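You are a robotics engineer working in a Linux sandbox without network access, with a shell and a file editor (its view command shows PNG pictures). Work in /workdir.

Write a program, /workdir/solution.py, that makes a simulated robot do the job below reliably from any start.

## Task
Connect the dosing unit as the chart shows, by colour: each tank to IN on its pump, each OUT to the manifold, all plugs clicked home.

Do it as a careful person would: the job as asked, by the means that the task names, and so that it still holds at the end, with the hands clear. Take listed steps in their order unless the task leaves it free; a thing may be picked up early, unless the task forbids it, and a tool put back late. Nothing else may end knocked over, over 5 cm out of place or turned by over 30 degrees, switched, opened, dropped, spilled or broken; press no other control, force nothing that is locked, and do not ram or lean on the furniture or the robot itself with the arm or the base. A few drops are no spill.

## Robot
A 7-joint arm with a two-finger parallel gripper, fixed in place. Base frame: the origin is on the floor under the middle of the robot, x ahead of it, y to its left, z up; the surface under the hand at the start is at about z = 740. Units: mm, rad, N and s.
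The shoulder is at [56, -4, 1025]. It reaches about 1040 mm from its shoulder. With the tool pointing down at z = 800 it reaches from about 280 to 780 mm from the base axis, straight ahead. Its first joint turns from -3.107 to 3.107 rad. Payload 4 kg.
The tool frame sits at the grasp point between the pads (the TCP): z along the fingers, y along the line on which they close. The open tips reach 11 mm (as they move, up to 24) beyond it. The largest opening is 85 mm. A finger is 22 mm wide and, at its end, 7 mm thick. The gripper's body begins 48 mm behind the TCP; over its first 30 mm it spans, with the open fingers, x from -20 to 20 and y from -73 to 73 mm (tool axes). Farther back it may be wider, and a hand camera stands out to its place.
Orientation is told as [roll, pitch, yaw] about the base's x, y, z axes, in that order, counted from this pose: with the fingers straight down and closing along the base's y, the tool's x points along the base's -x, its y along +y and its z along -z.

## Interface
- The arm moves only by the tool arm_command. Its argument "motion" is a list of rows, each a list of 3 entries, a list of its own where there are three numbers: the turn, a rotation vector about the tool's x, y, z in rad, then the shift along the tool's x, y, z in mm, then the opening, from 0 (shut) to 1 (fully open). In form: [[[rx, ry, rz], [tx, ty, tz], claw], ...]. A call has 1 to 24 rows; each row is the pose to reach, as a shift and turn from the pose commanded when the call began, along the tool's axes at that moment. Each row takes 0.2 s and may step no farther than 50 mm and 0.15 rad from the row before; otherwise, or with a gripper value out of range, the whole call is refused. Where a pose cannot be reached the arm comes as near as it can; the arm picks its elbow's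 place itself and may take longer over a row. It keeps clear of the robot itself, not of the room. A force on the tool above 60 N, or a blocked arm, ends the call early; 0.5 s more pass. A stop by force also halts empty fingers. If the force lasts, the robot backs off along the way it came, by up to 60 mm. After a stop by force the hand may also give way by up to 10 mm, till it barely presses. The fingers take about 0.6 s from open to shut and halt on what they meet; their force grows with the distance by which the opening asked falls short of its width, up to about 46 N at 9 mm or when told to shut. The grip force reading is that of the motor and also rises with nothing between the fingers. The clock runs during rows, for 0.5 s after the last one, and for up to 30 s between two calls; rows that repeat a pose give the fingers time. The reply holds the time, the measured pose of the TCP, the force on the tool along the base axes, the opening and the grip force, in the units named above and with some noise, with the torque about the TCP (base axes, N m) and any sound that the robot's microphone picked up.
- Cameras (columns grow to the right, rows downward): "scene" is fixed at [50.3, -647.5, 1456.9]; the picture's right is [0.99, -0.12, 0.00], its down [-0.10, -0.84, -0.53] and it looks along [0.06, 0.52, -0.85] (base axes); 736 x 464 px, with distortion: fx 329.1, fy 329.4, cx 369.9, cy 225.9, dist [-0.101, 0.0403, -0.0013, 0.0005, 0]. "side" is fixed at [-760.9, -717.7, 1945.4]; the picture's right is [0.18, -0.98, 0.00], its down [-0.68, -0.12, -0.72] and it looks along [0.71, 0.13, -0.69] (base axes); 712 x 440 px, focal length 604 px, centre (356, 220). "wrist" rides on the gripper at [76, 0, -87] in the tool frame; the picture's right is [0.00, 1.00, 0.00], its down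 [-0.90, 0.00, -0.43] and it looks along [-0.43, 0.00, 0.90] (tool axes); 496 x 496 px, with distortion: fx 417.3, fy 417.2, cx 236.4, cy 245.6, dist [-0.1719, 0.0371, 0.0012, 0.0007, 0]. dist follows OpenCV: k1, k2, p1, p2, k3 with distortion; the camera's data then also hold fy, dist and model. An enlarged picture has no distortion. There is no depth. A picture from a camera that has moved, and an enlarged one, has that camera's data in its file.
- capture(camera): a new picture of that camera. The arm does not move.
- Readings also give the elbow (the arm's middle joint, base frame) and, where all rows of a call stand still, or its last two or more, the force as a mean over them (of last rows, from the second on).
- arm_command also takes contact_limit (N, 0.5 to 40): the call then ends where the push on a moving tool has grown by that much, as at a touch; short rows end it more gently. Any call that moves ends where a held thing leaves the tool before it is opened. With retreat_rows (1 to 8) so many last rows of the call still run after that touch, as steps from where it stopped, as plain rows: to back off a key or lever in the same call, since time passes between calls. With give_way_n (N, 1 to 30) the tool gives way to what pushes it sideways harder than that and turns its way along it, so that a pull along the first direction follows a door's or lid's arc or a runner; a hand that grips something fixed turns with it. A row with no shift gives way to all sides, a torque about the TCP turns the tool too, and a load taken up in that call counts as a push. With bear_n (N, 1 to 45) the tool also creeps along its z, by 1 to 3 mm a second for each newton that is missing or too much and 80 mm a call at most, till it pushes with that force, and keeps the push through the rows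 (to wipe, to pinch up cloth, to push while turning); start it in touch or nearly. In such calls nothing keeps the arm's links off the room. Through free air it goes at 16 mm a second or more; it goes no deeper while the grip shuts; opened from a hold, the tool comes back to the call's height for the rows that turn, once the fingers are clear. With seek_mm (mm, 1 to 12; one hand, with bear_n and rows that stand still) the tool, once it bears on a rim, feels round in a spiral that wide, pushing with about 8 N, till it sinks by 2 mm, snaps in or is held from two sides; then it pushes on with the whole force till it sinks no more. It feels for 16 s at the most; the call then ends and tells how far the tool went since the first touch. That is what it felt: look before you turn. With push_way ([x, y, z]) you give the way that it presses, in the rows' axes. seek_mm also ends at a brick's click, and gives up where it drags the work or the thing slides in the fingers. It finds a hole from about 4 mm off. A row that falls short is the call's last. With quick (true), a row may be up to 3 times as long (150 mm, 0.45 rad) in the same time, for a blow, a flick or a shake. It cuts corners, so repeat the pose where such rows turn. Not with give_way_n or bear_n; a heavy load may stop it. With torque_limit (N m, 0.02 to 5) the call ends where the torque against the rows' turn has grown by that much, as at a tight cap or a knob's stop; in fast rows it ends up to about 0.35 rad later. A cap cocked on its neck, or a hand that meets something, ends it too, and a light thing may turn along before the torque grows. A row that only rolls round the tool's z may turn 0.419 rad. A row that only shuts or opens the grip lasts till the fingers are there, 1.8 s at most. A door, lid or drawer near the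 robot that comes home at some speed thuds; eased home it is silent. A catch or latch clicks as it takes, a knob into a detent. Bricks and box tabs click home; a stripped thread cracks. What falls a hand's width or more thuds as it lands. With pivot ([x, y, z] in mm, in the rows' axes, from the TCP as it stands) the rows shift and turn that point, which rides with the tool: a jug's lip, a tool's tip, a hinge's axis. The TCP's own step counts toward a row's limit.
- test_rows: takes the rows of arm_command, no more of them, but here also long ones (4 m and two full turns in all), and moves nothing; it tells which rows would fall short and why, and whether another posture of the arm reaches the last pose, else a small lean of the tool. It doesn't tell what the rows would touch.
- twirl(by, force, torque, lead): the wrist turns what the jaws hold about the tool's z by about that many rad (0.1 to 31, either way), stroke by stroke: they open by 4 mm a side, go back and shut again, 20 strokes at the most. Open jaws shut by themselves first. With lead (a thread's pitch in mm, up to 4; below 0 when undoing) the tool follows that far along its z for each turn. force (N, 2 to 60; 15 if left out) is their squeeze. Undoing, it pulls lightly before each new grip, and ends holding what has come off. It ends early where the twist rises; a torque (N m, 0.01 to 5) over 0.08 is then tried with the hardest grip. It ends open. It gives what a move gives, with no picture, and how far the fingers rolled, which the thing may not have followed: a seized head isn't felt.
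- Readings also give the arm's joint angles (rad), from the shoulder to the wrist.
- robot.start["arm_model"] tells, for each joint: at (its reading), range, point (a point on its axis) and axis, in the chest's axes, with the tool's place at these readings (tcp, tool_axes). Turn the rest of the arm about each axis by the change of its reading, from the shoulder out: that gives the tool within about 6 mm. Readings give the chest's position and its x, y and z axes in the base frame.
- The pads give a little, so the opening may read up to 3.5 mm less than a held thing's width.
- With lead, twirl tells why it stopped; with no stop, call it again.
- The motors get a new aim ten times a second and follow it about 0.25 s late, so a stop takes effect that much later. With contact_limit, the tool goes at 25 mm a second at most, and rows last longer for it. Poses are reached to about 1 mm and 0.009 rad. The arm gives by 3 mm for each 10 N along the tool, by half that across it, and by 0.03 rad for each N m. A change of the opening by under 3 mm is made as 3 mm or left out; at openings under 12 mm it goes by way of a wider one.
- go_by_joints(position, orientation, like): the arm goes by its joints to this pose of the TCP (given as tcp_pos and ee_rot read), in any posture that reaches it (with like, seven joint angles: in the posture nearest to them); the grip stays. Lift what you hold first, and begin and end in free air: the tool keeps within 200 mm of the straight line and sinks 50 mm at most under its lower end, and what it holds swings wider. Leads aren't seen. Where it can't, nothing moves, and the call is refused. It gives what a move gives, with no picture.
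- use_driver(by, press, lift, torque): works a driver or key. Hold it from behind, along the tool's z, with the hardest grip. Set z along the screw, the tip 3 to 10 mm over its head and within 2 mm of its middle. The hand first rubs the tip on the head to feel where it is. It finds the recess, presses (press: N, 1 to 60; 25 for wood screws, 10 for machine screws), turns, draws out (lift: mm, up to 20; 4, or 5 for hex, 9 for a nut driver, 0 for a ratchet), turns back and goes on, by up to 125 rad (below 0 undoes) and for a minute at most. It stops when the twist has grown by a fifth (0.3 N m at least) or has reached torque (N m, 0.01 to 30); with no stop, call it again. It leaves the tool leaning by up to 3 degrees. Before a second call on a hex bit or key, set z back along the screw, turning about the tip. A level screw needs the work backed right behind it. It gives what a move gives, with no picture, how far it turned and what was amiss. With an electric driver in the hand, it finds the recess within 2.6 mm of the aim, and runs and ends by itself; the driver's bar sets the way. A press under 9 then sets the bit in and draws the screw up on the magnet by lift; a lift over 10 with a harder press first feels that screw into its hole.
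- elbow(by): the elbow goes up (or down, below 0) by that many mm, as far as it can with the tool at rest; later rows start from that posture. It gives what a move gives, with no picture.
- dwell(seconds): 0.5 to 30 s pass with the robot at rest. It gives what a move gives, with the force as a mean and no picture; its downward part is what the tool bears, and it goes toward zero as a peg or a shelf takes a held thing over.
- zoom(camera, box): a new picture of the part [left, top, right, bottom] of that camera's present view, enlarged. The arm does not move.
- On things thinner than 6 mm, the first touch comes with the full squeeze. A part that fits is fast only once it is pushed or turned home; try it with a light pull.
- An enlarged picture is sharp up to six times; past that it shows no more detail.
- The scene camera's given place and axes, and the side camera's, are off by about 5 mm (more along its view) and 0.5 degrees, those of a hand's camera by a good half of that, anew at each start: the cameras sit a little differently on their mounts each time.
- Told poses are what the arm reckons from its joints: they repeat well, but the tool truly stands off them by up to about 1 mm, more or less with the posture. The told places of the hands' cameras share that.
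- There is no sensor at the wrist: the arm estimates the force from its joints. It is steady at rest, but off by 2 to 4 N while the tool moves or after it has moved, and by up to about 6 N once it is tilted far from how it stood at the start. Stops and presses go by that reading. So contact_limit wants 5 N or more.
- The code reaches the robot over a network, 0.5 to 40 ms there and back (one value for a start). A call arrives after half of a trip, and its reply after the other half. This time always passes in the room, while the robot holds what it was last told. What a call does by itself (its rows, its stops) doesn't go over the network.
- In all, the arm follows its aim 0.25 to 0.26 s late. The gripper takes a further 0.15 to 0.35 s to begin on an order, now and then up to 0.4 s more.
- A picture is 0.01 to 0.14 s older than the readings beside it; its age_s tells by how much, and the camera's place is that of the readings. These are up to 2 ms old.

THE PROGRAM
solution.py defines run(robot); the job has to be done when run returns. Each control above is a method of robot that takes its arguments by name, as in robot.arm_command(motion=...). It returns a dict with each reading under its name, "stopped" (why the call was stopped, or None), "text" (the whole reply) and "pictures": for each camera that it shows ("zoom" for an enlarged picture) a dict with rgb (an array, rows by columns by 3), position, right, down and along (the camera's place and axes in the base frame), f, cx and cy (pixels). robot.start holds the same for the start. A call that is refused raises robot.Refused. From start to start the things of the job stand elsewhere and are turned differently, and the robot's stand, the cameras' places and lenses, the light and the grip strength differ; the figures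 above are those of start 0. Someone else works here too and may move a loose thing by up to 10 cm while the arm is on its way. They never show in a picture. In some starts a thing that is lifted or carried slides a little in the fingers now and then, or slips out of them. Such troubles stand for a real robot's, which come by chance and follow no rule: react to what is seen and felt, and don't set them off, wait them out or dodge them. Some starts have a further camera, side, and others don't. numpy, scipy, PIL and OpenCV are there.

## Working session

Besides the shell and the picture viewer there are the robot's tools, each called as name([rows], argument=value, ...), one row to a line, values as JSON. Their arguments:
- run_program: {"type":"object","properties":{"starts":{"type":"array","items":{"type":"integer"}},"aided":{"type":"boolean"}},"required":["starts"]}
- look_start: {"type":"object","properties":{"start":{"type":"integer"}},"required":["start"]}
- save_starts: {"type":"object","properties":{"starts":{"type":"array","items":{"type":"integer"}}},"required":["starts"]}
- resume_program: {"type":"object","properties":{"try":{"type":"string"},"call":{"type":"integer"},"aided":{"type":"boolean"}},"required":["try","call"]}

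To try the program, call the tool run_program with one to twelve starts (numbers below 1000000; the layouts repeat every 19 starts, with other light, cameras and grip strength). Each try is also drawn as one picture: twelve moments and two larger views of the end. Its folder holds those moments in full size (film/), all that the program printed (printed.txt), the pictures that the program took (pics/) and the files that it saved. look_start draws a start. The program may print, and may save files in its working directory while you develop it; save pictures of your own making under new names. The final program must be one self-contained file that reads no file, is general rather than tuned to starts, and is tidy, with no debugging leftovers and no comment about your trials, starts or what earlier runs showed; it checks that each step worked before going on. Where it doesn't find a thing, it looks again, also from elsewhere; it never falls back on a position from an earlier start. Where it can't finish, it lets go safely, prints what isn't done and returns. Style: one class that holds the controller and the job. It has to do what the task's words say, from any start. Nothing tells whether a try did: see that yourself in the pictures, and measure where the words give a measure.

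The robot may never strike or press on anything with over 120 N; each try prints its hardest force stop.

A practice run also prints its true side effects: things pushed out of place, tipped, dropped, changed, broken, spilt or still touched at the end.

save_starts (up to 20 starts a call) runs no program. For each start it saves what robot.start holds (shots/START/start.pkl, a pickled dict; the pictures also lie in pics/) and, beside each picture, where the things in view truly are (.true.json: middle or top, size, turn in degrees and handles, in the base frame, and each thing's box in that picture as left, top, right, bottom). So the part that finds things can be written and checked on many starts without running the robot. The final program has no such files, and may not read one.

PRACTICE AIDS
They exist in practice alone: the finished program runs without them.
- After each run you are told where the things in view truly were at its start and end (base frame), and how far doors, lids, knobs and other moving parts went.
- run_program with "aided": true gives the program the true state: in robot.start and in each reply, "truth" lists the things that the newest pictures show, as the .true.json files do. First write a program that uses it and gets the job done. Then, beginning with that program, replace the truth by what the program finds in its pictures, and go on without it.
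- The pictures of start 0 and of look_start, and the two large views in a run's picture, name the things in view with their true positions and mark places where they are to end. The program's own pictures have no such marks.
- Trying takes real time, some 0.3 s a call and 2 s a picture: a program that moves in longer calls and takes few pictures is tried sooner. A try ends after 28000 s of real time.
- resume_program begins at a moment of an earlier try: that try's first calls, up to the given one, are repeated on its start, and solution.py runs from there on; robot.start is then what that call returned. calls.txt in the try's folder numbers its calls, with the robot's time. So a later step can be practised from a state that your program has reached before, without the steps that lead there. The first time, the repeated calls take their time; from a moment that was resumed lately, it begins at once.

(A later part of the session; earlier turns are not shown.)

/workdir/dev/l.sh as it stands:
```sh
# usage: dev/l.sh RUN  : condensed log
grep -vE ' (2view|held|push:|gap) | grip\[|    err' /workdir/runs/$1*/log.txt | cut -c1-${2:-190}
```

run_program(starts=[98,99,100,101,102,103,104,105,106,107,108,109])

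```text
start 98: the program ran to its end; ended at 1852 s after 943 calls; force stops 0; side effects: none; picture: runs/035_start98/film.png
truly, at the start (base frame, mm): blue hose middle [282.0, 283.0, 743.0]; blue hose plug middle [399.0, 340.0, 748.0], turned -84.0 degrees; blue hose plug middle [408.0, 251.0, 748.0], turned -84.0 degrees; yellow hose middle [388.0, 166.0, 744.0]; yellow hose plug middle [508.0, 216.0, 748.0], turned -88.0 degrees; yellow hose plug middle [512.0, 126.0, 748.0], turned -88.0 degrees; green hose middle [361.0, 125.0, 746.0]; green hose plug middle [484.0, 162.0, 748.0], turned -93.0 degrees; green hose plug middle [482.0, 79.0, 748.0], turned -91.0 degrees; yellow hose middle [419.0, 29.0, 744.0]; yellow hose plug middle [556.0, 27.0, 748.0], turned -122.0 degrees; yellow hose plug middle [509.0, -50.0, 748.0], turned -122.0 degrees; green hose middle [376.0, -187.0, 744.0]; green hose plug middle [475.0, -103.0, 748.0], turned -70.0 degrees; green hose plug middle [506.0, -187.0, 748.0], turned -70.0 degrees; blue hose middle [390.0, -312.0, 744.0]
truly, at the end (base frame, mm): blue hose middle [498.0, 215.0, 771.0]; blue hose plug middle [598.0, 74.0, 785.0], turned 89.0 degrees; blue hose plug middle [598.0, 355.0, 785.0], turned 91.0 degrees; yellow hose middle [497.0, 307.0, 771.0]; yellow hose plug middle [598.0, 445.0, 785.0], turned -90.0 degrees; yellow hose plug middle [598.0, 168.0, 785.0], turned -91.0 degrees; green hose middle [485.0, -168.0, 766.0]; green hose plug middle [598.0, -67.0, 785.0], turned -90.0 degrees; green hose plug middle [598.0, -270.0, 785.0], turned -90.0 degrees; yellow hose middle [499.0, -25.0, 767.0]; yellow hose plug middle [598.0, 120.0, 785.0], turned -89.0 degrees; yellow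 hose plug middle [598.0, -159.0, 785.0], turned -92.0 degrees; green hose middle [500.0, 123.0, 764.0]; green hose plug middle [598.0, 265.0, 785.0], turned -89.0 degrees; green hose plug middle [598.0, -20.0, 785.0], turned -92.0 degrees; blue hose middle [490.0, -94.0, 766.0]
END t1852 cpu 154 filled 12 home 12

start 99: the program ran to its end; ended at 1746 s after 876 calls; force stops 0; side effects: none; picture: runs/035_start99/film.png
truly, at the start (base frame, mm): blue hose middle [93.0, 304.0, 739.0]; blue hose plug middle [141.0, 426.0, 748.0], turned -40.0 degrees; blue hose plug middle [197.0, 372.0, 749.0], turned -36.0 degrees; yellow hose middle [184.0, 380.0, 744.0]; yellow hose plug middle [253.0, 490.0, 748.0], turned -52.0 degrees; yellow hose plug middle [309.0, 419.0, 748.0], turned -53.0 degrees; green hose middle [283.0, 317.0, 744.0]; green hose plug middle [377.0, 393.0, 748.0], turned -73.0 degrees; green hose plug middle [412.0, 337.0, 748.0], turned -64.0 degrees; yellow hose middle [424.0, 146.0, 744.0]; yellow hose plug middle [444.0, 274.0, 748.0], turned -29.0 degrees; yellow hose plug middle [523.0, 230.0, 748.0], turned -29.0 degrees; green hose middle [543.0, 48.0, 744.0]; green hose plug middle [553.0, 178.0, 748.0], turned -24.0 degrees; green hose plug middle [635.0, 140.0, 748.0], turned -24.0 degrees; blue hose middle [634.0, -36.0, 744.0]
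truly, at the end (base frame, mm): blue hose middle [342.0, 432.0, 769.0]; blue hose plug middle [313.0, 602.0, 785.0], turned -43.0 degrees; blue hose plug middle [512.0, 404.0, 785.0], turned -46.0 degrees; yellow hose middle [276.0, 497.0, 771.0]; yellow hose plug middle [249.0, 666.0, 785.0], turned -45.0 degrees; yellow hose plug middle [446.0, 471.0, 785.0], turned -45.0 degrees; green hose middle [409.0, 370.0, 763.0]; green hose plug middle [377.0, 539.0, 785.0], turned -45.0 degrees; green hose plug middle [578.0, 338.0, 785.0], turned -46.0 degrees; yellow hose middle [506.0, 267.0, 765.0]; yellow hose plug middle [479.0, 436.0, 785.0], turned -43.0 degrees; yellow hose plug middle [676.0, 238.0, 785.0], turned -47.0 degrees; green hose middle [603.0, 153.0, 765.0]; green hose plug middle [612.0, 304.0, 785.0], turned -45.0 degrees; green hose plug middle [755.0, 161.0, 785.0], turned -45.0 degrees; blue hose middle [555.0, 209.0, 765.0]
END t1746 cpu 171 filled 12 home 12

start 100: the program ran to its end; ended at 1701 s after 881 calls; force stops 0; side effects: none; picture: runs/035_start100/film.png
truly, at the start (base frame, mm): blue hose middle [9.0, 618.0, 744.0]; blue hose plug middle [97.0, 714.0, 748.0], turned -63.0 degrees; blue hose plug middle [138.0, 634.0, 748.0], turned -63.0 degrees; yellow hose middle [127.0, 491.0, 744.0]; yellow hose plug middle [188.0, 606.0, 748.0], turned -49.0 degrees; yellow hose plug middle [248.0, 538.0, 748.0], turned -49.0 degrees; green hose middle [237.0, 420.0, 746.0]; green hose plug middle [315.0, 528.0, 748.0], turned -54.0 degrees; green hose plug middle [362.0, 449.0, 748.0], turned -56.0 degrees; yellow hose middle [292.0, 386.0, 744.0]; yellow hose plug middle [349.0, 508.0, 748.0], turned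 -43.0 degrees; yellow hose plug middle [405.0, 440.0, 748.0], turned -42.0 degrees; green hose middle [406.0, 274.0, 744.0]; green hose plug middle [498.0, 366.0, 748.0], turned -65.0 degrees; green hose plug middle [536.0, 284.0, 748.0], turned -65.0 degrees; blue hose middle [538.0, 100.0, 744.0]
truly, at the end (base frame, mm): blue hose middle [448.0, 316.0, 766.0]; blue hose plug middle [440.0, 477.0, 785.0], turned -44.0 degrees; blue hose plug middle [610.0, 306.0, 785.0], turned -45.0 degrees; yellow hose middle [170.0, 603.0, 770.0]; yellow hose plug middle [143.0, 772.0, 785.0], turned -44.0 degrees; yellow hose plug middle [340.0, 577.0, 785.0], turned -46.0 degrees; green hose middle [303.0, 476.0, 763.0]; green hose plug middle [271.0, 645.0, 785.0], turned -44.0 degrees; green hose plug middle [472.0, 444.0, 785.0], turned -46.0 degrees; yellow hose middle [400.0, 373.0, 765.0]; yellow hose plug middle [372.0, 542.0, 785.0], turned -43.0 degrees; yellow hose plug middle [570.0, 345.0, 785.0], turned -47.0 degrees; green hose middle [497.0, 259.0, 765.0]; green hose plug middle [506.0, 410.0, 785.0], turned -44.0 degrees; green hose plug middle [649.0, 267.0, 785.0], turned -45.0 degrees; blue hose middle [236.0, 538.0, 769.0]
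END t1701 cpu 128 filled 12 home 12

start 101: the program ran to its end; ended at 2115 s after 1025 calls; force stops 0; side effects: none; picture: runs/035_start101/film.png
truly, at the start (base frame, mm): blue hose middle [120.0, 406.0, 745.0]; blue hose plug middle [171.0, 524.0, 748.0], turned -43.0 degrees; blue hose plug middle [229.0, 473.0, 749.0], turned -38.0 degrees; yellow hose middle [207.0, 477.0, 744.0]; yellow hose plug middle [240.0, 602.0, 748.0], turned -35.0 degrees; yellow hose plug middle [314.0, 551.0, 748.0], turned -35.0 degrees; green hose middle [338.0, 202.0, 746.0]; green hose plug middle [373.0, 324.0, 748.0], turned -33.0 degrees; green hose plug middle [421.0, 294.0, 748.0], turned -23.0 degrees; yellow hose middle [397.0, 224.0, 744.0]; yellow hose plug middle [452.0, 348.0, 748.0], turned -44.0 degrees; yellow hose plug middle [521.0, 266.0, 748.0], turned -48.0 degrees; green hose middle [493.0, 100.0, 744.0]; green hose plug middle [546.0, 219.0, 748.0], turned -44.0 degrees; green hose plug middle [610.0, 156.0, 748.0], turned -44.0 degrees; blue hose middle [532.0, -64.0, 743.0]
truly, at the end (base frame, mm): blue hose middle [521.0, 245.0, 767.0]; blue hose plug middle [510.0, 405.0, 785.0], turned -43.0 degrees; blue hose plug middle [681.0, 236.0, 785.0], turned -45.0 degrees; yellow hose middle [241.0, 532.0, 771.0]; yellow hose plug middle [214.0, 702.0, 785.0], turned -45.0 degrees; yellow hose plug middle [410.0, 506.0, 785.0], turned -46.0 degrees; green hose middle [372.0, 404.0, 763.0]; green hose plug middle [341.0, 573.0, 785.0], turned -43.0 degrees; green hose plug middle [542.0, 372.0, 785.0], turned -47.0 degrees; yellow hose middle [472.0, 302.0, 767.0]; yellow hose plug middle [443.0, 472.0, 785.0],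 turned -43.0 degrees; yellow hose plug middle [642.0, 274.0, 785.0], turned -46.0 degrees; green hose middle [568.0, 189.0, 766.0]; green hose plug middle [577.0, 340.0, 785.0], turned -45.0 degrees; green hose plug middle [720.0, 197.0, 785.0], turned -45.0 degrees; blue hose middle [307.0, 468.0, 771.0]
END t2115 cpu 179 filled 12 home 12

start 102: the program ran to its end; ended at 1392 s after 770 calls; force stops 0; side effects: none; picture: runs/035_start102/film.png
truly, at the start (base frame, mm): blue hose middle [59.0, 498.0, 746.0]; blue hose plug middle [74.0, 627.0, 748.0], turned -25.0 degrees; blue hose plug middle [130.0, 597.0, 749.0], turned -16.0 degrees; yellow hose middle [65.0, 532.0, 748.0]; yellow hose plug middle [142.0, 640.0, 749.0], turned -54.0 degrees; yellow hose plug middle [190.0, 559.0, 748.0], turned -57.0 degrees; green hose middle [241.0, 329.0, 744.0]; green hose plug middle [288.0, 450.0, 748.0], turned -41.0 degrees; green hose plug middle [356.0, 390.0, 748.0], turned -40.0 degrees; yellow hose middle [323.0, 315.0, 746.0]; yellow hose plug middle [348.0, 441.0, 748.0], turned -31.0 degrees; yellow hose plug middle [424.0, 398.0, 748.0], turned -31.0 degrees; green hose middle [375.0, 174.0, 744.0]; green hose plug middle [391.0, 303.0, 748.0], turned -27.0 degrees; green hose plug middle [471.0, 262.0, 748.0], turned -27.0 degrees; blue hose middle [557.0, 112.0, 744.0]
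truly, at the end (base frame, mm): blue hose middle [200.0, 574.0, 769.0]; blue hose plug middle [172.0, 744.0, 785.0], turned -44.0 degrees; blue hose plug middle [370.0, 545.0, 785.0], turned -47.0 degrees; yellow hose middle [135.0, 639.0, 770.0]; yellow hose plug middle [108.0, 808.0, 785.0], turned -45.0 degrees; yellow hose plug middle [304.0, 612.0, 785.0], turned -46.0 degrees; green hose middle [462.0, 295.0, 765.0]; green hose plug middle [471.0, 446.0, 785.0], turned -45.0 degrees; green hose plug middle [614.0, 303.0, 785.0], turned -45.0 degrees; yellow hose middle [366.0, 409.0, 765.0]; yellow hose plug middle [338.0, 578.0, 785.0], turned -43.0 degrees; yellow hose plug middle [536.0, 381.0, 785.0], turned -46.0 degrees; green hose middle [267.0, 511.0, 763.0]; green hose plug middle [236.0, 681.0, 785.0], turned -44.0 degrees; green hose plug middle [437.0, 479.0, 785.0], turned -46.0 degrees; blue hose middle [413.0, 352.0, 766.0]
END t1392 cpu 105 filled 12 home 12

start 103: the program ran to its end; ended at 1834 s after 922 calls; force stops 0; side effects: none; picture: runs/035_start103/film.png
truly, at the start (base frame, mm): blue hose middle [340.0, 344.0, 744.0]; blue hose plug middle [468.0, 322.0, 748.0], turned -120.0 degrees; blue hose plug middle [423.0, 244.0, 748.0], turned -120.0 degrees; yellow hose middle [385.0, 28.0, 744.0]; yellow hose plug middle [518.0, 55.0, 748.0], turned -97.0 degrees; yellow hose plug middle [493.0, -33.0, 748.0], turned -96.0 degrees; green hose middle [368.0, 62.0, 746.0]; green hose plug middle [492.0, 100.0, 748.0], turned -93.0 degrees; green hose plug middle [489.0, 13.0, 748.0], turned -93.0 degrees; yellow hose middle [313.0, -203.0, 745.0]; yellow hose plug middle [401.0, -109.0, 748.0],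 turned -63.0 degrees; yellow hose plug middle [438.0, -181.0, 749.0], turned -59.0 degrees; green hose middle [324.0, -245.0, 746.0]; green hose plug middle [458.0, -255.0, 748.0], turned -116.0 degrees; green hose plug middle [401.0, -358.0, 748.0], turned -126.0 degrees; blue hose middle [319.0, -519.0, 744.0]
truly, at the end (base frame, mm): blue hose middle [448.0, 64.0, 769.0]; blue hose plug middle [548.0, 205.0, 785.0], turned -89.0 degrees; blue hose plug middle [548.0, -76.0, 785.0], turned -91.0 degrees; yellow hose middle [447.0, 156.0, 770.0]; yellow hose plug middle [548.0, 295.0, 785.0], turned -90.0 degrees; yellow hose plug middle [548.0, 18.0, 785.0], turned -90.0 degrees; green hose middle [435.0, -318.0, 765.0]; green hose plug middle [548.0, -217.0, 785.0], turned -90.0 degrees; green hose plug middle [548.0, -420.0, 785.0], turned -90.0 degrees; yellow hose middle [449.0, -169.0, 766.0]; yellow hose plug middle [548.0, -30.0, 785.0], turned -89.0 degrees; yellow hose plug middle [548.0, -309.0, 785.0], turned -91.0 degrees; green hose middle [450.0, -28.0, 763.0]; green hose plug middle [548.0, 115.0, 785.0], turned -89.0 degrees; green hose plug middle [548.0, -170.0, 785.0], turned -91.0 degrees; blue hose middle [440.0, -242.0, 766.0]
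END t1834 cpu 122 filled 12 home 12

start 104: the program ran to its end; ended at 2089 s after 999 calls; force stops 0; side effects: none; picture: runs/035_start104/film.png
truly, at the start (base frame, mm): blue hose middle [254.0, 406.0, 744.0]; blue hose plug middle [382.0, 385.0, 748.0], turned -120.0 degrees; blue hose plug middle [338.0, 307.0, 748.0], turned -120.0 degrees; yellow hose middle [381.0, 201.0, 744.0]; yellow hose plug middle [470.0, 296.0, 748.0], turned -63.0 degrees; yellow hose plug middle [511.0, 216.0, 748.0], turned -63.0 degrees; green hose middle [302.0, 60.0, 746.0]; green hose plug middle [422.0, 114.0, 748.0], turned -84.0 degrees; green hose plug middle [426.0, 24.0, 748.0], turned -86.0 degrees; yellow hose middle [359.0, -11.0, 744.0]; yellow hose plug middle [436.0, 100.0, 748.0], turned -57.0 degrees; yellow hose plug middle [499.0, -19.0, 748.0], turned -74.0 degrees; green hose middle [372.0, -141.0, 744.0]; green hose plug middle [501.0, -152.0, 748.0], turned -115.0 degrees; green hose plug middle [463.0, -234.0, 748.0], turned -115.0 degrees; blue hose middle [305.0, -389.0, 744.0]
truly, at the end (base frame, mm): blue hose middle [441.0, -143.0, 765.0]; blue hose plug middle [548.0, -24.0, 785.0], turned -89.0 degrees; blue hose plug middle [548.0, -265.0, 785.0], turned -91.0 degrees; yellow hose middle [447.0, 256.0, 770.0]; yellow hose plug middle [548.0, 395.0, 785.0], turned -90.0 degrees; yellow hose plug middle [548.0, 118.0, 785.0], turned -91.0 degrees; green hose middle [450.0, 72.0, 763.0]; green hose plug middle [548.0, 215.0, 785.0], turned -89.0 degrees; green hose plug middle [548.0, -70.0, 785.0], turned -91.0 degrees; yellow hose middle [448.0, -69.0, 765.0]; yellow hose plug middle [548.0, 70.0, 785.0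], turned -89.0 degrees; yellow hose plug middle [548.0, -209.0, 785.0], turned -92.0 degrees; green hose middle [435.0, -219.0, 765.0]; green hose plug middle [548.0, -118.0, 785.0], turned -89.0 degrees; green hose plug middle [548.0, -320.0, 785.0], turned -90.0 degrees; blue hose middle [447.0, 163.0, 768.0]
END t2089 cpu 152 filled 12 home 12

start 105: the program ran to its end; ended at 1668 s after 891 calls; force stops 0; side effects: none; picture: runs/035_start105/film.png
truly, at the start (base frame, mm): blue hose middle [-32.0, 561.0, 744.0]; blue hose plug middle [23.0, 678.0, 748.0], turned -45.0 degrees; blue hose plug middle [86.0, 615.0, 748.0], turned -45.0 degrees; yellow hose middle [57.0, 471.0, 744.0]; yellow hose plug middle [152.0, 559.0, 748.0], turned -67.0 degrees; yellow hose plug middle [187.0, 476.0, 748.0], turned -67.0 degrees; green hose middle [262.0, 284.0, 744.0]; green hose plug middle [303.0, 409.0, 748.0], turned -37.0 degrees; green hose plug middle [371.0, 352.0, 748.0], turned -38.0 degrees; yellow hose middle [301.0, 348.0, 750.0]; yellow hose plug middle [308.0, 478.0, 748.0], turned -23.0 degrees; yellow hose plug middle [393.0, 441.0, 748.0], turned -25.0 degrees; green hose middle [383.0, 255.0, 744.0]; green hose plug middle [449.0, 371.0, 748.0], turned -48.0 degrees; green hose plug middle [502.0, 298.0, 748.0], turned -47.0 degrees; blue hose middle [484.0, 163.0, 744.0]
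truly, at the end (base frame, mm): blue hose middle [237.0, 537.0, 768.0]; blue hose plug middle [207.0, 708.0, 785.0], turned -43.0 degrees; blue hose plug middle [406.0, 510.0, 785.0], turned -46.0 degrees; yellow hose middle [171.0, 603.0, 769.0]; yellow hose plug middle [144.0, 773.0, 785.0], turned -45.0 degrees; yellow hose plug middle [340.0, 577.0, 785.0], turned -46.0 degrees; green hose middle [303.0, 475.0, 763.0]; green hose plug middle [271.0, 645.0, 785.0], turned -43.0 degrees; green hose plug middle [472.0, 444.0, 785.0], turned -46.0 degrees; yellow hose middle [400.0, 374.0, 765.0]; yellow hose plug middle [373.0, 542.0, 785.0], turned -43.0 degrees; yellow hose plug middle [570.0, 345.0, 785.0], turned -47.0 degrees; green hose middle [497.0, 259.0, 766.0]; green hose plug middle [506.0, 410.0, 785.0], turned -45.0 degrees; green hose plug middle [649.0, 267.0, 785.0], turned -45.0 degrees; blue hose middle [448.0, 316.0, 766.0]
END t1668 cpu 150 filled 12 home 12

start 106: the program ran to its end; ended at 1960 s after 965 calls; force stops 0; side effects: none; picture: runs/035_start106/film.png
truly, at the start (base frame, mm): blue hose middle [344.0, 495.0, 744.0]; blue hose plug middle [473.0, 513.0, 748.0], turned -102.0 degrees; blue hose plug middle [453.0, 425.0, 748.0], turned -102.0 degrees; yellow hose middle [322.0, 259.0, 744.0]; yellow hose plug middle [409.0, 355.0, 748.0], turned -63.0 degrees; yellow hose plug middle [451.0, 275.0, 748.0], turned -63.0 degrees; green hose middle [334.0, 149.0, 744.0]; green hose plug middle [453.0, 207.0, 748.0], turned -83.0 degrees; green hose plug middle [458.0, 124.0, 748.0], turned -79.0 degrees; yellow hose middle [282.0, -22.0, 744.0]; yellow hose plug middle [399.0, -21.0, 748.0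], turned -115.0 degrees; yellow hose plug middle [397.0, -90.0, 748.0], turned -104.0 degrees; green hose middle [411.0, -94.0, 748.0]; green hose plug middle [481.0, 14.0, 749.0], turned -55.0 degrees; green hose plug middle [535.0, -52.0, 748.0], turned -51.0 degrees; blue hose middle [329.0, -249.0, 744.0]
truly, at the end (base frame, mm): blue hose middle [440.0, -43.0, 766.0]; blue hose plug middle [547.0, 76.0, 785.0], turned -88.0 degrees; blue hose plug middle [548.0, -165.0, 785.0], turned -90.0 degrees; yellow hose middle [447.0, 356.0, 769.0]; yellow hose plug middle [547.0, 495.0, 785.0], turned -90.0 degrees; yellow hose plug middle [548.0, 218.0, 785.0], turned -91.0 degrees; green hose middle [450.0, 173.0, 763.0]; green hose plug middle [548.0, 315.0, 785.0], turned -89.0 degrees; green hose plug middle [547.0, 30.0, 785.0], turned -92.0 degrees; yellow hose middle [448.0, 31.0, 765.0]; yellow hose plug middle [547.0, 170.0, 785.0], turned -88.0 degrees; yellow hose plug middle [548.0, -109.0, 785.0], turned -92.0 degrees; green hose middle [434.0, -118.0, 766.0]; green hose plug middle [548.0, -17.0, 785.0], turned -90.0 degrees; green hose plug middle [547.0, -220.0, 785.0], turned -90.0 degrees; blue hose middle [448.0, 264.0, 769.0]
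END t1960 cpu 127 filled 12 home 12

start 107: the program ran to its end; ended at 1575 s after 844 calls; force stops 0; side effects: none; picture: runs/035_start107/film.png
truly, at the start (base frame, mm): blue hose middle [420.0, 229.0, 744.0]; blue hose plug middle [522.0, 311.0, 748.0], turned -71.0 degrees; blue hose plug middle [550.0, 226.0, 748.0], turned -71.0 degrees; yellow hose middle [340.0, 158.0, 746.0]; yellow hose plug middle [470.0, 155.0, 749.0], turned -111.0 degrees; yellow hose plug middle [439.0, 74.0, 748.0], turned -112.0 degrees; green hose middle [419.0, 8.0, 748.0]; green hose plug middle [523.0, 91.0, 748.0], turned -75.0 degrees; green hose plug middle [545.0, 5.0, 748.0], turned -75.0 degrees; yellow hose middle [345.0, -166.0, 746.0]; yellow hose plug middle [475.0, -130.0, 748.0], turned -94.0 degrees; yellow hose plug middle [456.0, -236.0, 754.0], turned -102.0 degrees; green hose middle [402.0, -245.0, 744.0]; green hose plug middle [526.0, -288.0, 748.0], turned -129.0 degrees; green hose plug middle [468.0, -357.0, 748.0], turned -129.0 degrees; blue hose middle [455.0, -468.0, 744.0]
truly, at the end (base frame, mm): blue hose middle [497.0, 65.0, 771.0]; blue hose plug middle [598.0, 205.0, 785.0], turned -89.0 degrees; blue hose plug middle [597.0, -76.0, 785.0], turned -92.0 degrees; yellow hose middle [498.0, -168.0, 766.0]; yellow hose plug middle [598.0, -30.0, 785.0], turned -89.0 degrees; yellow hose plug middle [598.0, -309.0, 785.0], turned -92.0 degrees; green hose middle [500.0, -30.0, 765.0]; green hose plug middle [597.0, 114.0, 785.0], turned -88.0 degrees; green hose plug middle [598.0, -170.0, 785.0], turned -92.0 degrees; yellow hose middle [496.0, 155.0, 774.0]; yellow hose plug middle [598.0, 295.0,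 785.0], turned -90.0 degrees; yellow hose plug middle [597.0, 18.0, 785.0], turned -91.0 degrees; green hose middle [484.0, -319.0, 765.0]; green hose plug middle [597.0, -218.0, 785.0], turned -89.0 degrees; green hose plug middle [598.0, -420.0, 785.0], turned -90.0 degrees; blue hose middle [489.0, -243.0, 765.0]
END t1575 cpu 106 filled 12 home 12

start 108: the program ran to its end; ended at 2864 s after 1164 calls; force stops 0; side effects: none; picture: runs/035_start108/film.png
truly, at the start (base frame, mm): blue hose middle [421.0, 365.0, 744.0]; blue hose plug middle [551.0, 372.0, 748.0], turned -107.0 degrees; blue hose plug middle [525.0, 286.0, 748.0], turned -107.0 degrees; yellow hose middle [329.0, 104.0, 744.0]; yellow hose plug middle [416.0, 201.0, 748.0], turned -61.0 degrees; yellow hose plug middle [455.0, 125.0, 748.0], turned -60.0 degrees; green hose middle [340.0, -97.0, 744.0]; green hose plug middle [436.0, 4.0, 748.0], turned -62.0 degrees; green hose plug middle [473.0, -115.0, 748.0], turned -75.0 degrees; yellow hose middle [328.0, -18.0, 750.0]; yellow hose plug middle [465.0, -4.0, 759.0], turned -104.0 degrees; yellow hose plug middle [423.0, -108.0, 748.0], turned -110.0 degrees; green hose middle [323.0, -288.0, 744.0]; green hose plug middle [427.0, -212.0, 748.0], turned -73.0 degrees; green hose plug middle [448.0, -280.0, 748.0], turned -65.0 degrees; blue hose middle [318.0, -488.0, 745.0]
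truly, at the end (base frame, mm): blue hose middle [398.0, -297.0, 744.0]; blue hose plug middle [529.0, -317.0, 748.0], turned -121.0 degrees; blue hose plug middle [473.0, -407.0, 748.0], turned -123.0 degrees; yellow hose middle [470.0, 26.0, 764.0]; yellow hose plug middle [597.0, 21.0, 785.0], turned -91.0 degrees; yellow hose plug middle [515.0, -92.0, 750.0], turned 23.0 degrees; green hose middle [379.0, -493.0, 744.0]; green hose plug middle [485.0, -553.0, 748.0], turned -140.0 degrees; green hose plug middle [447.0, -603.0, 748.0], turned -131.0 degrees; yellow hose middle [368.0, 418.0, 744.0]; yellow hose plug middle [412.0, 548.0, 748.0], turned -35.0 degrees; yellow hose plug middle [481.0, 475.0, 748.0], turned -42.0 degrees; green hose middle [500.0, 16.0, 772.0]; green hose plug middle [598.0, 165.0, 785.0], turned -89.0 degrees; green hose plug middle [598.0, -120.0, 785.0], turned -91.0 degrees; blue hose middle [387.0, 211.0, 745.0]
END t2864 cpu 359 filled 3 home 3

start 109: the program ran to its end; ended at 2654 s after 1233 calls; force stops 0; side effects: none; picture: runs/035_start109/film.png
truly, at the start (base frame, mm): blue hose middle [410.0, 430.0, 744.0]; blue hose plug middle [538.0, 449.0, 748.0], turned -102.0 degrees; blue hose plug middle [520.0, 361.0, 748.0], turned -102.0 degrees; yellow hose middle [304.0, 167.0, 744.0]; yellow hose plug middle [437.0, 164.0, 748.0], turned -109.0 degrees; yellow hose plug middle [399.0, 87.0, 748.0], turned -108.0 degrees; green hose middle [436.0, 71.0, 744.0]; green hose plug middle [548.0, 137.0, 748.0], turned -80.0 degrees; green hose plug middle [564.0, 49.0, 748.0], turned -79.0 degrees; yellow hose middle [390.0, 6.0, 746.0]; yellow hose plug middle [491.0, 81.0, 748.0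], turned -75.0 degrees; yellow hose plug middle [521.0, 5.0, 748.0], turned -72.0 degrees; green hose middle [366.0, -225.0, 744.0]; green hose plug middle [482.0, -166.0, 748.0], turned -83.0 degrees; green hose plug middle [493.0, -255.0, 748.0], turned -83.0 degrees; blue hose middle [474.0, -441.0, 744.0]
truly, at the end (base frame, mm): blue hose middle [490.0, -144.0, 766.0]; blue hose plug middle [597.0, -24.0, 785.0], turned -88.0 degrees; blue hose plug middle [598.0, -265.0, 785.0], turned -90.0 degrees; yellow hose middle [501.0, 258.0, 769.0]; yellow hose plug middle [598.0, 118.0, 785.0], turned 89.0 degrees; yellow hose plug middle [598.0, 395.0, 785.0], turned 91.0 degrees; green hose middle [500.0, 71.0, 763.0]; green hose plug middle [597.0, 214.0, 785.0], turned -88.0 degrees; green hose plug middle [598.0, -70.0, 785.0], turned -91.0 degrees; yellow hose middle [498.0, -69.0, 765.0]; yellow hose plug middle [598.0, 70.0, 785.0], turned -89.0 degrees; yellow hose plug middle [597.0, -209.0, 785.0], turned -92.0 degrees; green hose middle [485.0, -218.0, 766.0]; green hose plug middle [598.0, -117.0, 785.0], turned -90.0 degrees; green hose plug middle [597.0, -320.0, 785.0], turned -90.0 degrees; blue hose middle [498.0, 165.0, 768.0]
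END t2654 cpu 192 filled 12 home 12
```

```bash
cd /workdir; sh dev/l.sh 035_start108 165 | grep -v "put_down\|REFUSED" | head -150
```

```text
#10 t10 calibrate 
    #55 survey 6p: b-27/61 b58/88 y145/195 y221/157 g342/177* y349/145 y453/188 g461/139* g557/185 g627/164 b794/175 b870/170
#56 t94 berth b[794, 176, 8]/-2°>870 s0.93 link green OUT
    to g[808, 95, 8]/-24° s-4.85
    #95 survey 6p: b-27/60 b58/87 y144/195 y221/156 g341/176* y349/144 y452/188 g461/138* g558/184 g627/164 b866/138 b908/148
#96 t214 berth g[558, 185, 8]/17°>627 s0.88 link green OUT
    to g[828, 95, 8]/-24° s-9.79
    #136 survey 6p: b-27/61 b58/88 y145/195 y221/157 g342/177* y349/144 y452/188 g461/139* b866/137* b901/151* g923/161 g944/171
#137 t309 berth b[59, 89, 8]/-18°>-27 s0.85 link blue OUT
    to b[682, 85, 8]/-34° s-1.88
    #174 survey 3p: y145/195 y222/156 g341/175* y349/144 y453/188 g461/139* b658/84 b750/139 b866/137* b902/151* g923/161 g945/171
#175 t398 berth y[350, 144, 8]/-13°>453 s0.91 link yellow OUT
    to y[486, 60, 8]/-34° s-4.38
    #221 survey 7p: g343/179* y465/42 g497/153* y506/87 b658/84 b751/139 b866/137* b901/151* g925/161 g945/171
#222 t546 berth y[466, 42, 8]/-20°>506 s0.76 link yellow IN
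    to y[-64, 95, 8]/24° s-0.23
    #258 survey 4p: y-201/199 y-128/130 g343/179* y459/37 y465/59 g496/153* b658/84 b750/139 b867/138* b902/151* g924/161 g945/172
#259 t646 berth g[924, 162, 8]/-73°>945 s0.65 link green IN
    to g[268, 70, 8]/15° s-1.52
    #296 survey 4p: y-200/199 y-128/130 g109/142 g242/76 g343/179* y458/38 y464/58 g497/153* b658/84 b751/139 b862/136 b884/140
#297 t746 berth b[862, 137, 8]/-45°>884 s0.74 link blue IN
    to b[112, 95, 8]/35° s-4.48
    #335 survey 4p: y-201/199 y-128/130 b77/125 g108/141* b160/74 g242/76* g342/179* y459/37 y465/59 g497/154* b658/84 b751/139
#336 t848 berth g[343, 180, 8]/24°>497 s0.90 link green OUT
    to g[828, 95, 8]/-24° s-5.19
    #377 survey 5p: y-200/199 y-128/131 b77/124 g109/141* b160/74 g242/76* y458/35 y468/56 b658/84 b750/139 g895/127 g946/166
#378 t942 berth b[78, 125, 8]/23°>160 s0.93 link blue IN
    to b[112, 95, 8]/35° s-3.14
    #416 survey 5p: y-200/199 y-128/130 b33/156 g109/141* b150/77 g242/76* y458/36 y469/56 b658/84 b750/139 g896/127 g946/165
#417 t1046 berth b[34, 156, 8]/41°>150 s0.95 link blue IN
    to b[122, 95, 8]/35° s-3.76
    #453 survey 5p: y-200/199 y-128/130 b53/146 g110/142* b175/75 g243/76* y457/35 y468/56 b658/84 b750/139 g895/127 g946/165
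#454 t1149 berth b[53, 147, 8]/35°>175 s0.95 link blue IN
    to b[102, 105, 8]/45° s-4.38
    #490 survey 5p: y-201/199 y-128/130 b43/167 g109/141* b156/73 g243/76* y457/35 y468/55 b658/84 b750/139 g896/127 g947/165
#491 t1251 berth y[469, 56, 8]/-14°>457 s0.66 link yellow OUT
    to y[496, 70, 8]/-34° s-1.64
    #527 survey 5p: y-201/199 y-128/130 b42/166 g109/141* b156/73 g243/76* y355/45 y381/59 b658/84 b750/139 g896/127 g947/165
#528 t1345 berth y[382, 59, 8]/17°>355 s0.94 link yellow OUT
    to y[496, 70, 8]/-34° s-1.64
    #565 survey 5p: y-200/199 y-128/130 b43/167 g108/141* b156/73 g243/76* y358/45 y387/58 b658/84 b751/139 g896/127 g946/165
    #568 inspect g[242, 75, 8]/26°>108 s0.96 crowd 0 crossed 0
#569 t1460 connect g[242, 75, 8]/26°>108 s0.96 green IN
    #606 survey 1p: b58/174 b157/70 g196/134S y358/45* y387/58*
    #609 inspect g[195, 134, 8]/62°>S s0.95 crowd 326 crossed 80
#610 t1534 plug_spots g[195, 134, 8]/62°>S s0.95 link green IN green tank
    spots g[306, 80, 8]/29° s-1.89 g[306, 90, 8]/59° s-2.33
    #630 survey 1p: b106/179 b144/62 g299/82S y364/50* y384/63*
    #633 inspect g[299, 82, 8]/34°>S s0.97 crowd 0 crossed 0
#634 t1590 connect g[299, 82, 8]/34°>S s0.97 green tank
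    #683 survey 5p: y-200/200 y-128/131 b105/179* b143/62* y364/51* y383/64* b658/84 b750/139 g896/127 g946/165
#684 t1670 berth b[106, 179, 8]/73°>143 s0.97 link blue IN
    to b[112, 95, 8]/24° s-0.23
    #724 survey 5p: y-200/199 y-128/130 b32/135 b155/86 y364/50* y383/62* b658/84 b751/139 g896/127 g946/165
    #727 inspect y[364, 51, 8]/15°>383 s0.82 crowd 252 crossed 130
#728 t1786 plug_spots y[364, 51, 8]/15°>383 s0.82 link yellow OUT yellow OUT
    spots y[484, 120, 8]/-45° s-5.44 y[484, 90, 8]/-14° s-5.90
    #761 survey 5p: y-201/199 y-128/130 b32/136 b154/86 y325/115* y465/105* b658/84 b751/139 g896/127 g947/165
#762 t1890 berth y[325, 115, 8]/26°>465 s0.90 link yellow OUT
    to y[496, 70, 8]/-34° s-1.63
    #801 survey 5p: y-201/199 y-128/130 b32/136 b154/86 y437/62 y466/50 b659/84 b751/139 g896/127 g946/165
#802 t2001 berth y[437, 62, 8]/-1°>466 s0.91 link yellow OUT
    to y[496, 70, 8]/-34° s-1.61
    #839 survey 5p: y-201/199 y-128/130 b32/136 b154/86 y607/146 y618/233 b661/83* b751/139* g896/127 g947/165
    #844 inspect y[607, 147, 8]/-57°>618 s0.94 crowd 178 crossed 0
#845 t2125 plug_spots y[607, 147, 8]/-57°>618 s0.94 link yellow OUT yellow OUT
    spots y[577, 120, 8]/-29° s-0.24 y[597, 100, 8]/-29° s-0.61
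    #872 survey 4p: y-201/199 y-128/130 b32/136 b154/86 y577/118 y625/211 b661/83* b750/139* g896/127 g947/165
    #877 inspect y[624, 212, 8]/-79°>577 s0.94 crowd 9 crossed 0
#878 t2228 connect y[624, 212, 8]/-79°>577 s0.94 yellow OUT
    #929 survey 6p: b33/136 y89/-70?* b155/86 y172/420?S y299/151* y419/91* y425/-59?* b661/83 b750/139 g895/127 g946/166
    #932 inspect y[172, 421, 8]/157°>S s0.00 crowd 0 crossed 0
#933 t2328 plug_spots y[172, 421, 8]/157°>S s0.00 link yellow OUT yellow manifold
    spots y[465, 160, 8]/-59° s-2.03 y[495, 150, 8]/-59° s-2.16
Trying again: found no way to move a hose.
    #952 survey 6p: b32/136 y132/399?S b154/87 y219/-39?* y419/91* b661/84 b750/139 g896/127 g946/165
    #955 inspect y[133, 400, 8]/146°>S s0.00 crowd 0 crossed 160
#956 t2364 plug_spots y[133, 400, 8]/146°>S s0.00 link yellow OUT yellow manifold
    spots y[385, 60, 8]/-45° s-3.32 y[385, 60, 8]/-14° s-3.59
Trying again: found no way to move a hose.
    #975 survey 6p: y-197/205? y-127/131 b32/136 y56/-45?* b154/87 y227/-47?* y305/151* y420/91* y484/-44?S b661/84 b750/139 g895/127 g946/166
    #978 inspect y[484, -44, 8]/-7°>S s0.00 crowd 920 crossed 160
#979 t2405 plug_spots y[484, -44, 8]/-7°>S s0.00 link yellow OUT yellow manifold
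    spots y[385, 60, 8]/-29° s-1.19 y[385, 60, 8]/0° s-2.02
Trying again: the fingers came down on something.
    #1011 survey 6p: y-196/200? y-128/130 b32/135 b154/86 y424/-49?* y435/95* y482/-61?S b661/83 b750/139 g895/127 g946/166
    #1014 inspect y[483, -62, 8]/-18°>S s0.00 crowd 578 crossed 160
#1015 t2496 plug_spots y[483, -62, 8]/-18°>S s0.00 link yellow OUT yellow manifold
    spots y[405, 60, 8]/-29° s-1.04 y[395, 60, 8]/0° s-1.27
Trying again: the fingers came down on something.
    #1039 survey 6p: b32/136 b154/86 y421/-42?* y435/95* y443/-62?S b661/83 b750/139 g896/127 g946/165
    #1042 inspect y[443, -63, 8]/15°>S s0.00 crowd 0 crossed 160
#1043 t2566 plug_spots y[443, -63, 8]/15°>S s0.00 link yellow OUT yellow manifold
    spots y[405, 60, 8]/-29° s-0.83 y[395, 60, 8]/0° s-0.93
Trying again: found no way to move a hose.
    #1062 survey 6p: b37/141? y51/183?S b155/86 y278/429?* y434/95* b661/83 b751/139 g896/127 g946/165
    #1065 inspect y[51, 183, 8]/80°>S s0.00 crowd 232 crossed 160
#1066 t2634 plug_spots y[51, 183, 8]/80°>S s0.00 link yellow OUT yellow manifold
    spots y[385, 60, 8]/-29° s-2.57 y[385, 60, 8]/0° s-3.52
Trying again: found no way to move a hose.
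    #1085 survey 6p: b32/136 y48/223?S b154/86 y225/426?* y435/95* b661/83 b750/139 g896/127 g946/165
    #1088 inspect y[49, 224, 8]/91°>S s0.00 crowd 99 crossed 160
#1089 t2694 plug_spots y[49, 224, 8]/91°>S s0.00 link yellow OUT yellow manifold
    spots y[385, 60, 8]/-29° s-2.66 y[385, 60, 8]/0° s-3.63
Trying again: found no way to move a hose.
    #1108 survey 6p: b32/136 b154/86 y329/-160?* y435/95* y476/-68?S b661/83 b750/139 g896/127 g947/165
    #1113 inspect y[476, -68, 8]/-8°>S s0.00 crowd 808 crossed 160
#1114 t2748 plug_spots y[476, -68, 8]/-8°>S s0.00 link yellow OUT yellow manifold
    spots y[405, 60, 8]/-14° s-1.16 y[385, 60, 8]/-45° s-1.28
Trying again: found no way to move a hose.
    #1133 survey 6p: b32/136 y74/320?S b155/86 y435/95* y460/-55?* b661/83 b750/139 g895/127 g946/165
    #1136 inspect y[74, 320, 8]/117°>S s0.00 crowd 0 crossed 160
#1137 t2796 plug_spots y[74, 320, 8]/117°>S s0.00 link yellow OUT yellow manifold
    spots y[385, 60, 8]/-29° s-2.84 y[385, 60, 8]/0° s-3.85
Trying again: found no way to move a hose.
    #1156 survey 6p: b32/136 b154/86 y434/95* y447/-89?* y477/-67?S b661/83 b751/139 g895/127 g946/165
    #1159 inspect y[478, -68, 8]/-7°>S s0.00 crowd 767 crossed 160
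#1160 t2858 plug_spots y[478, -68, 8]/-7°>S s0.00 link yellow OUT yellow manifold
    spots y[405, 60, 8]/-14° s-1.16 y[385, 60, 8]/-45° s-1.28
Trying again: found no way to move a hose.
Not clicked home: yellow tank, yellow IN, yellow manifold, blue tank, blue IN, blue OUT, blue manifold, green OUT, green manifold.
END t2864 cpu 359 filled 3 home 3
```

```bash
cd /workdir; wc -l src/*.py; ls runs | tail -15
```

```text
   205 src/a_head.py
   384 src/b_arm.py
   276 src/c_unit.py
   337 src/d_see.py
   305 src/e_job.py
   237 src/f_lay.py
   172 src/g_job.py
     4 src/z_run.py
  1920 total
033_start96
034_start88
034_start95
035_start100
035_start101
035_start102
035_start103
035_start104
035_start105
035_start106
035_start107
035_start108
035_start109
035_start98
035_start99
```

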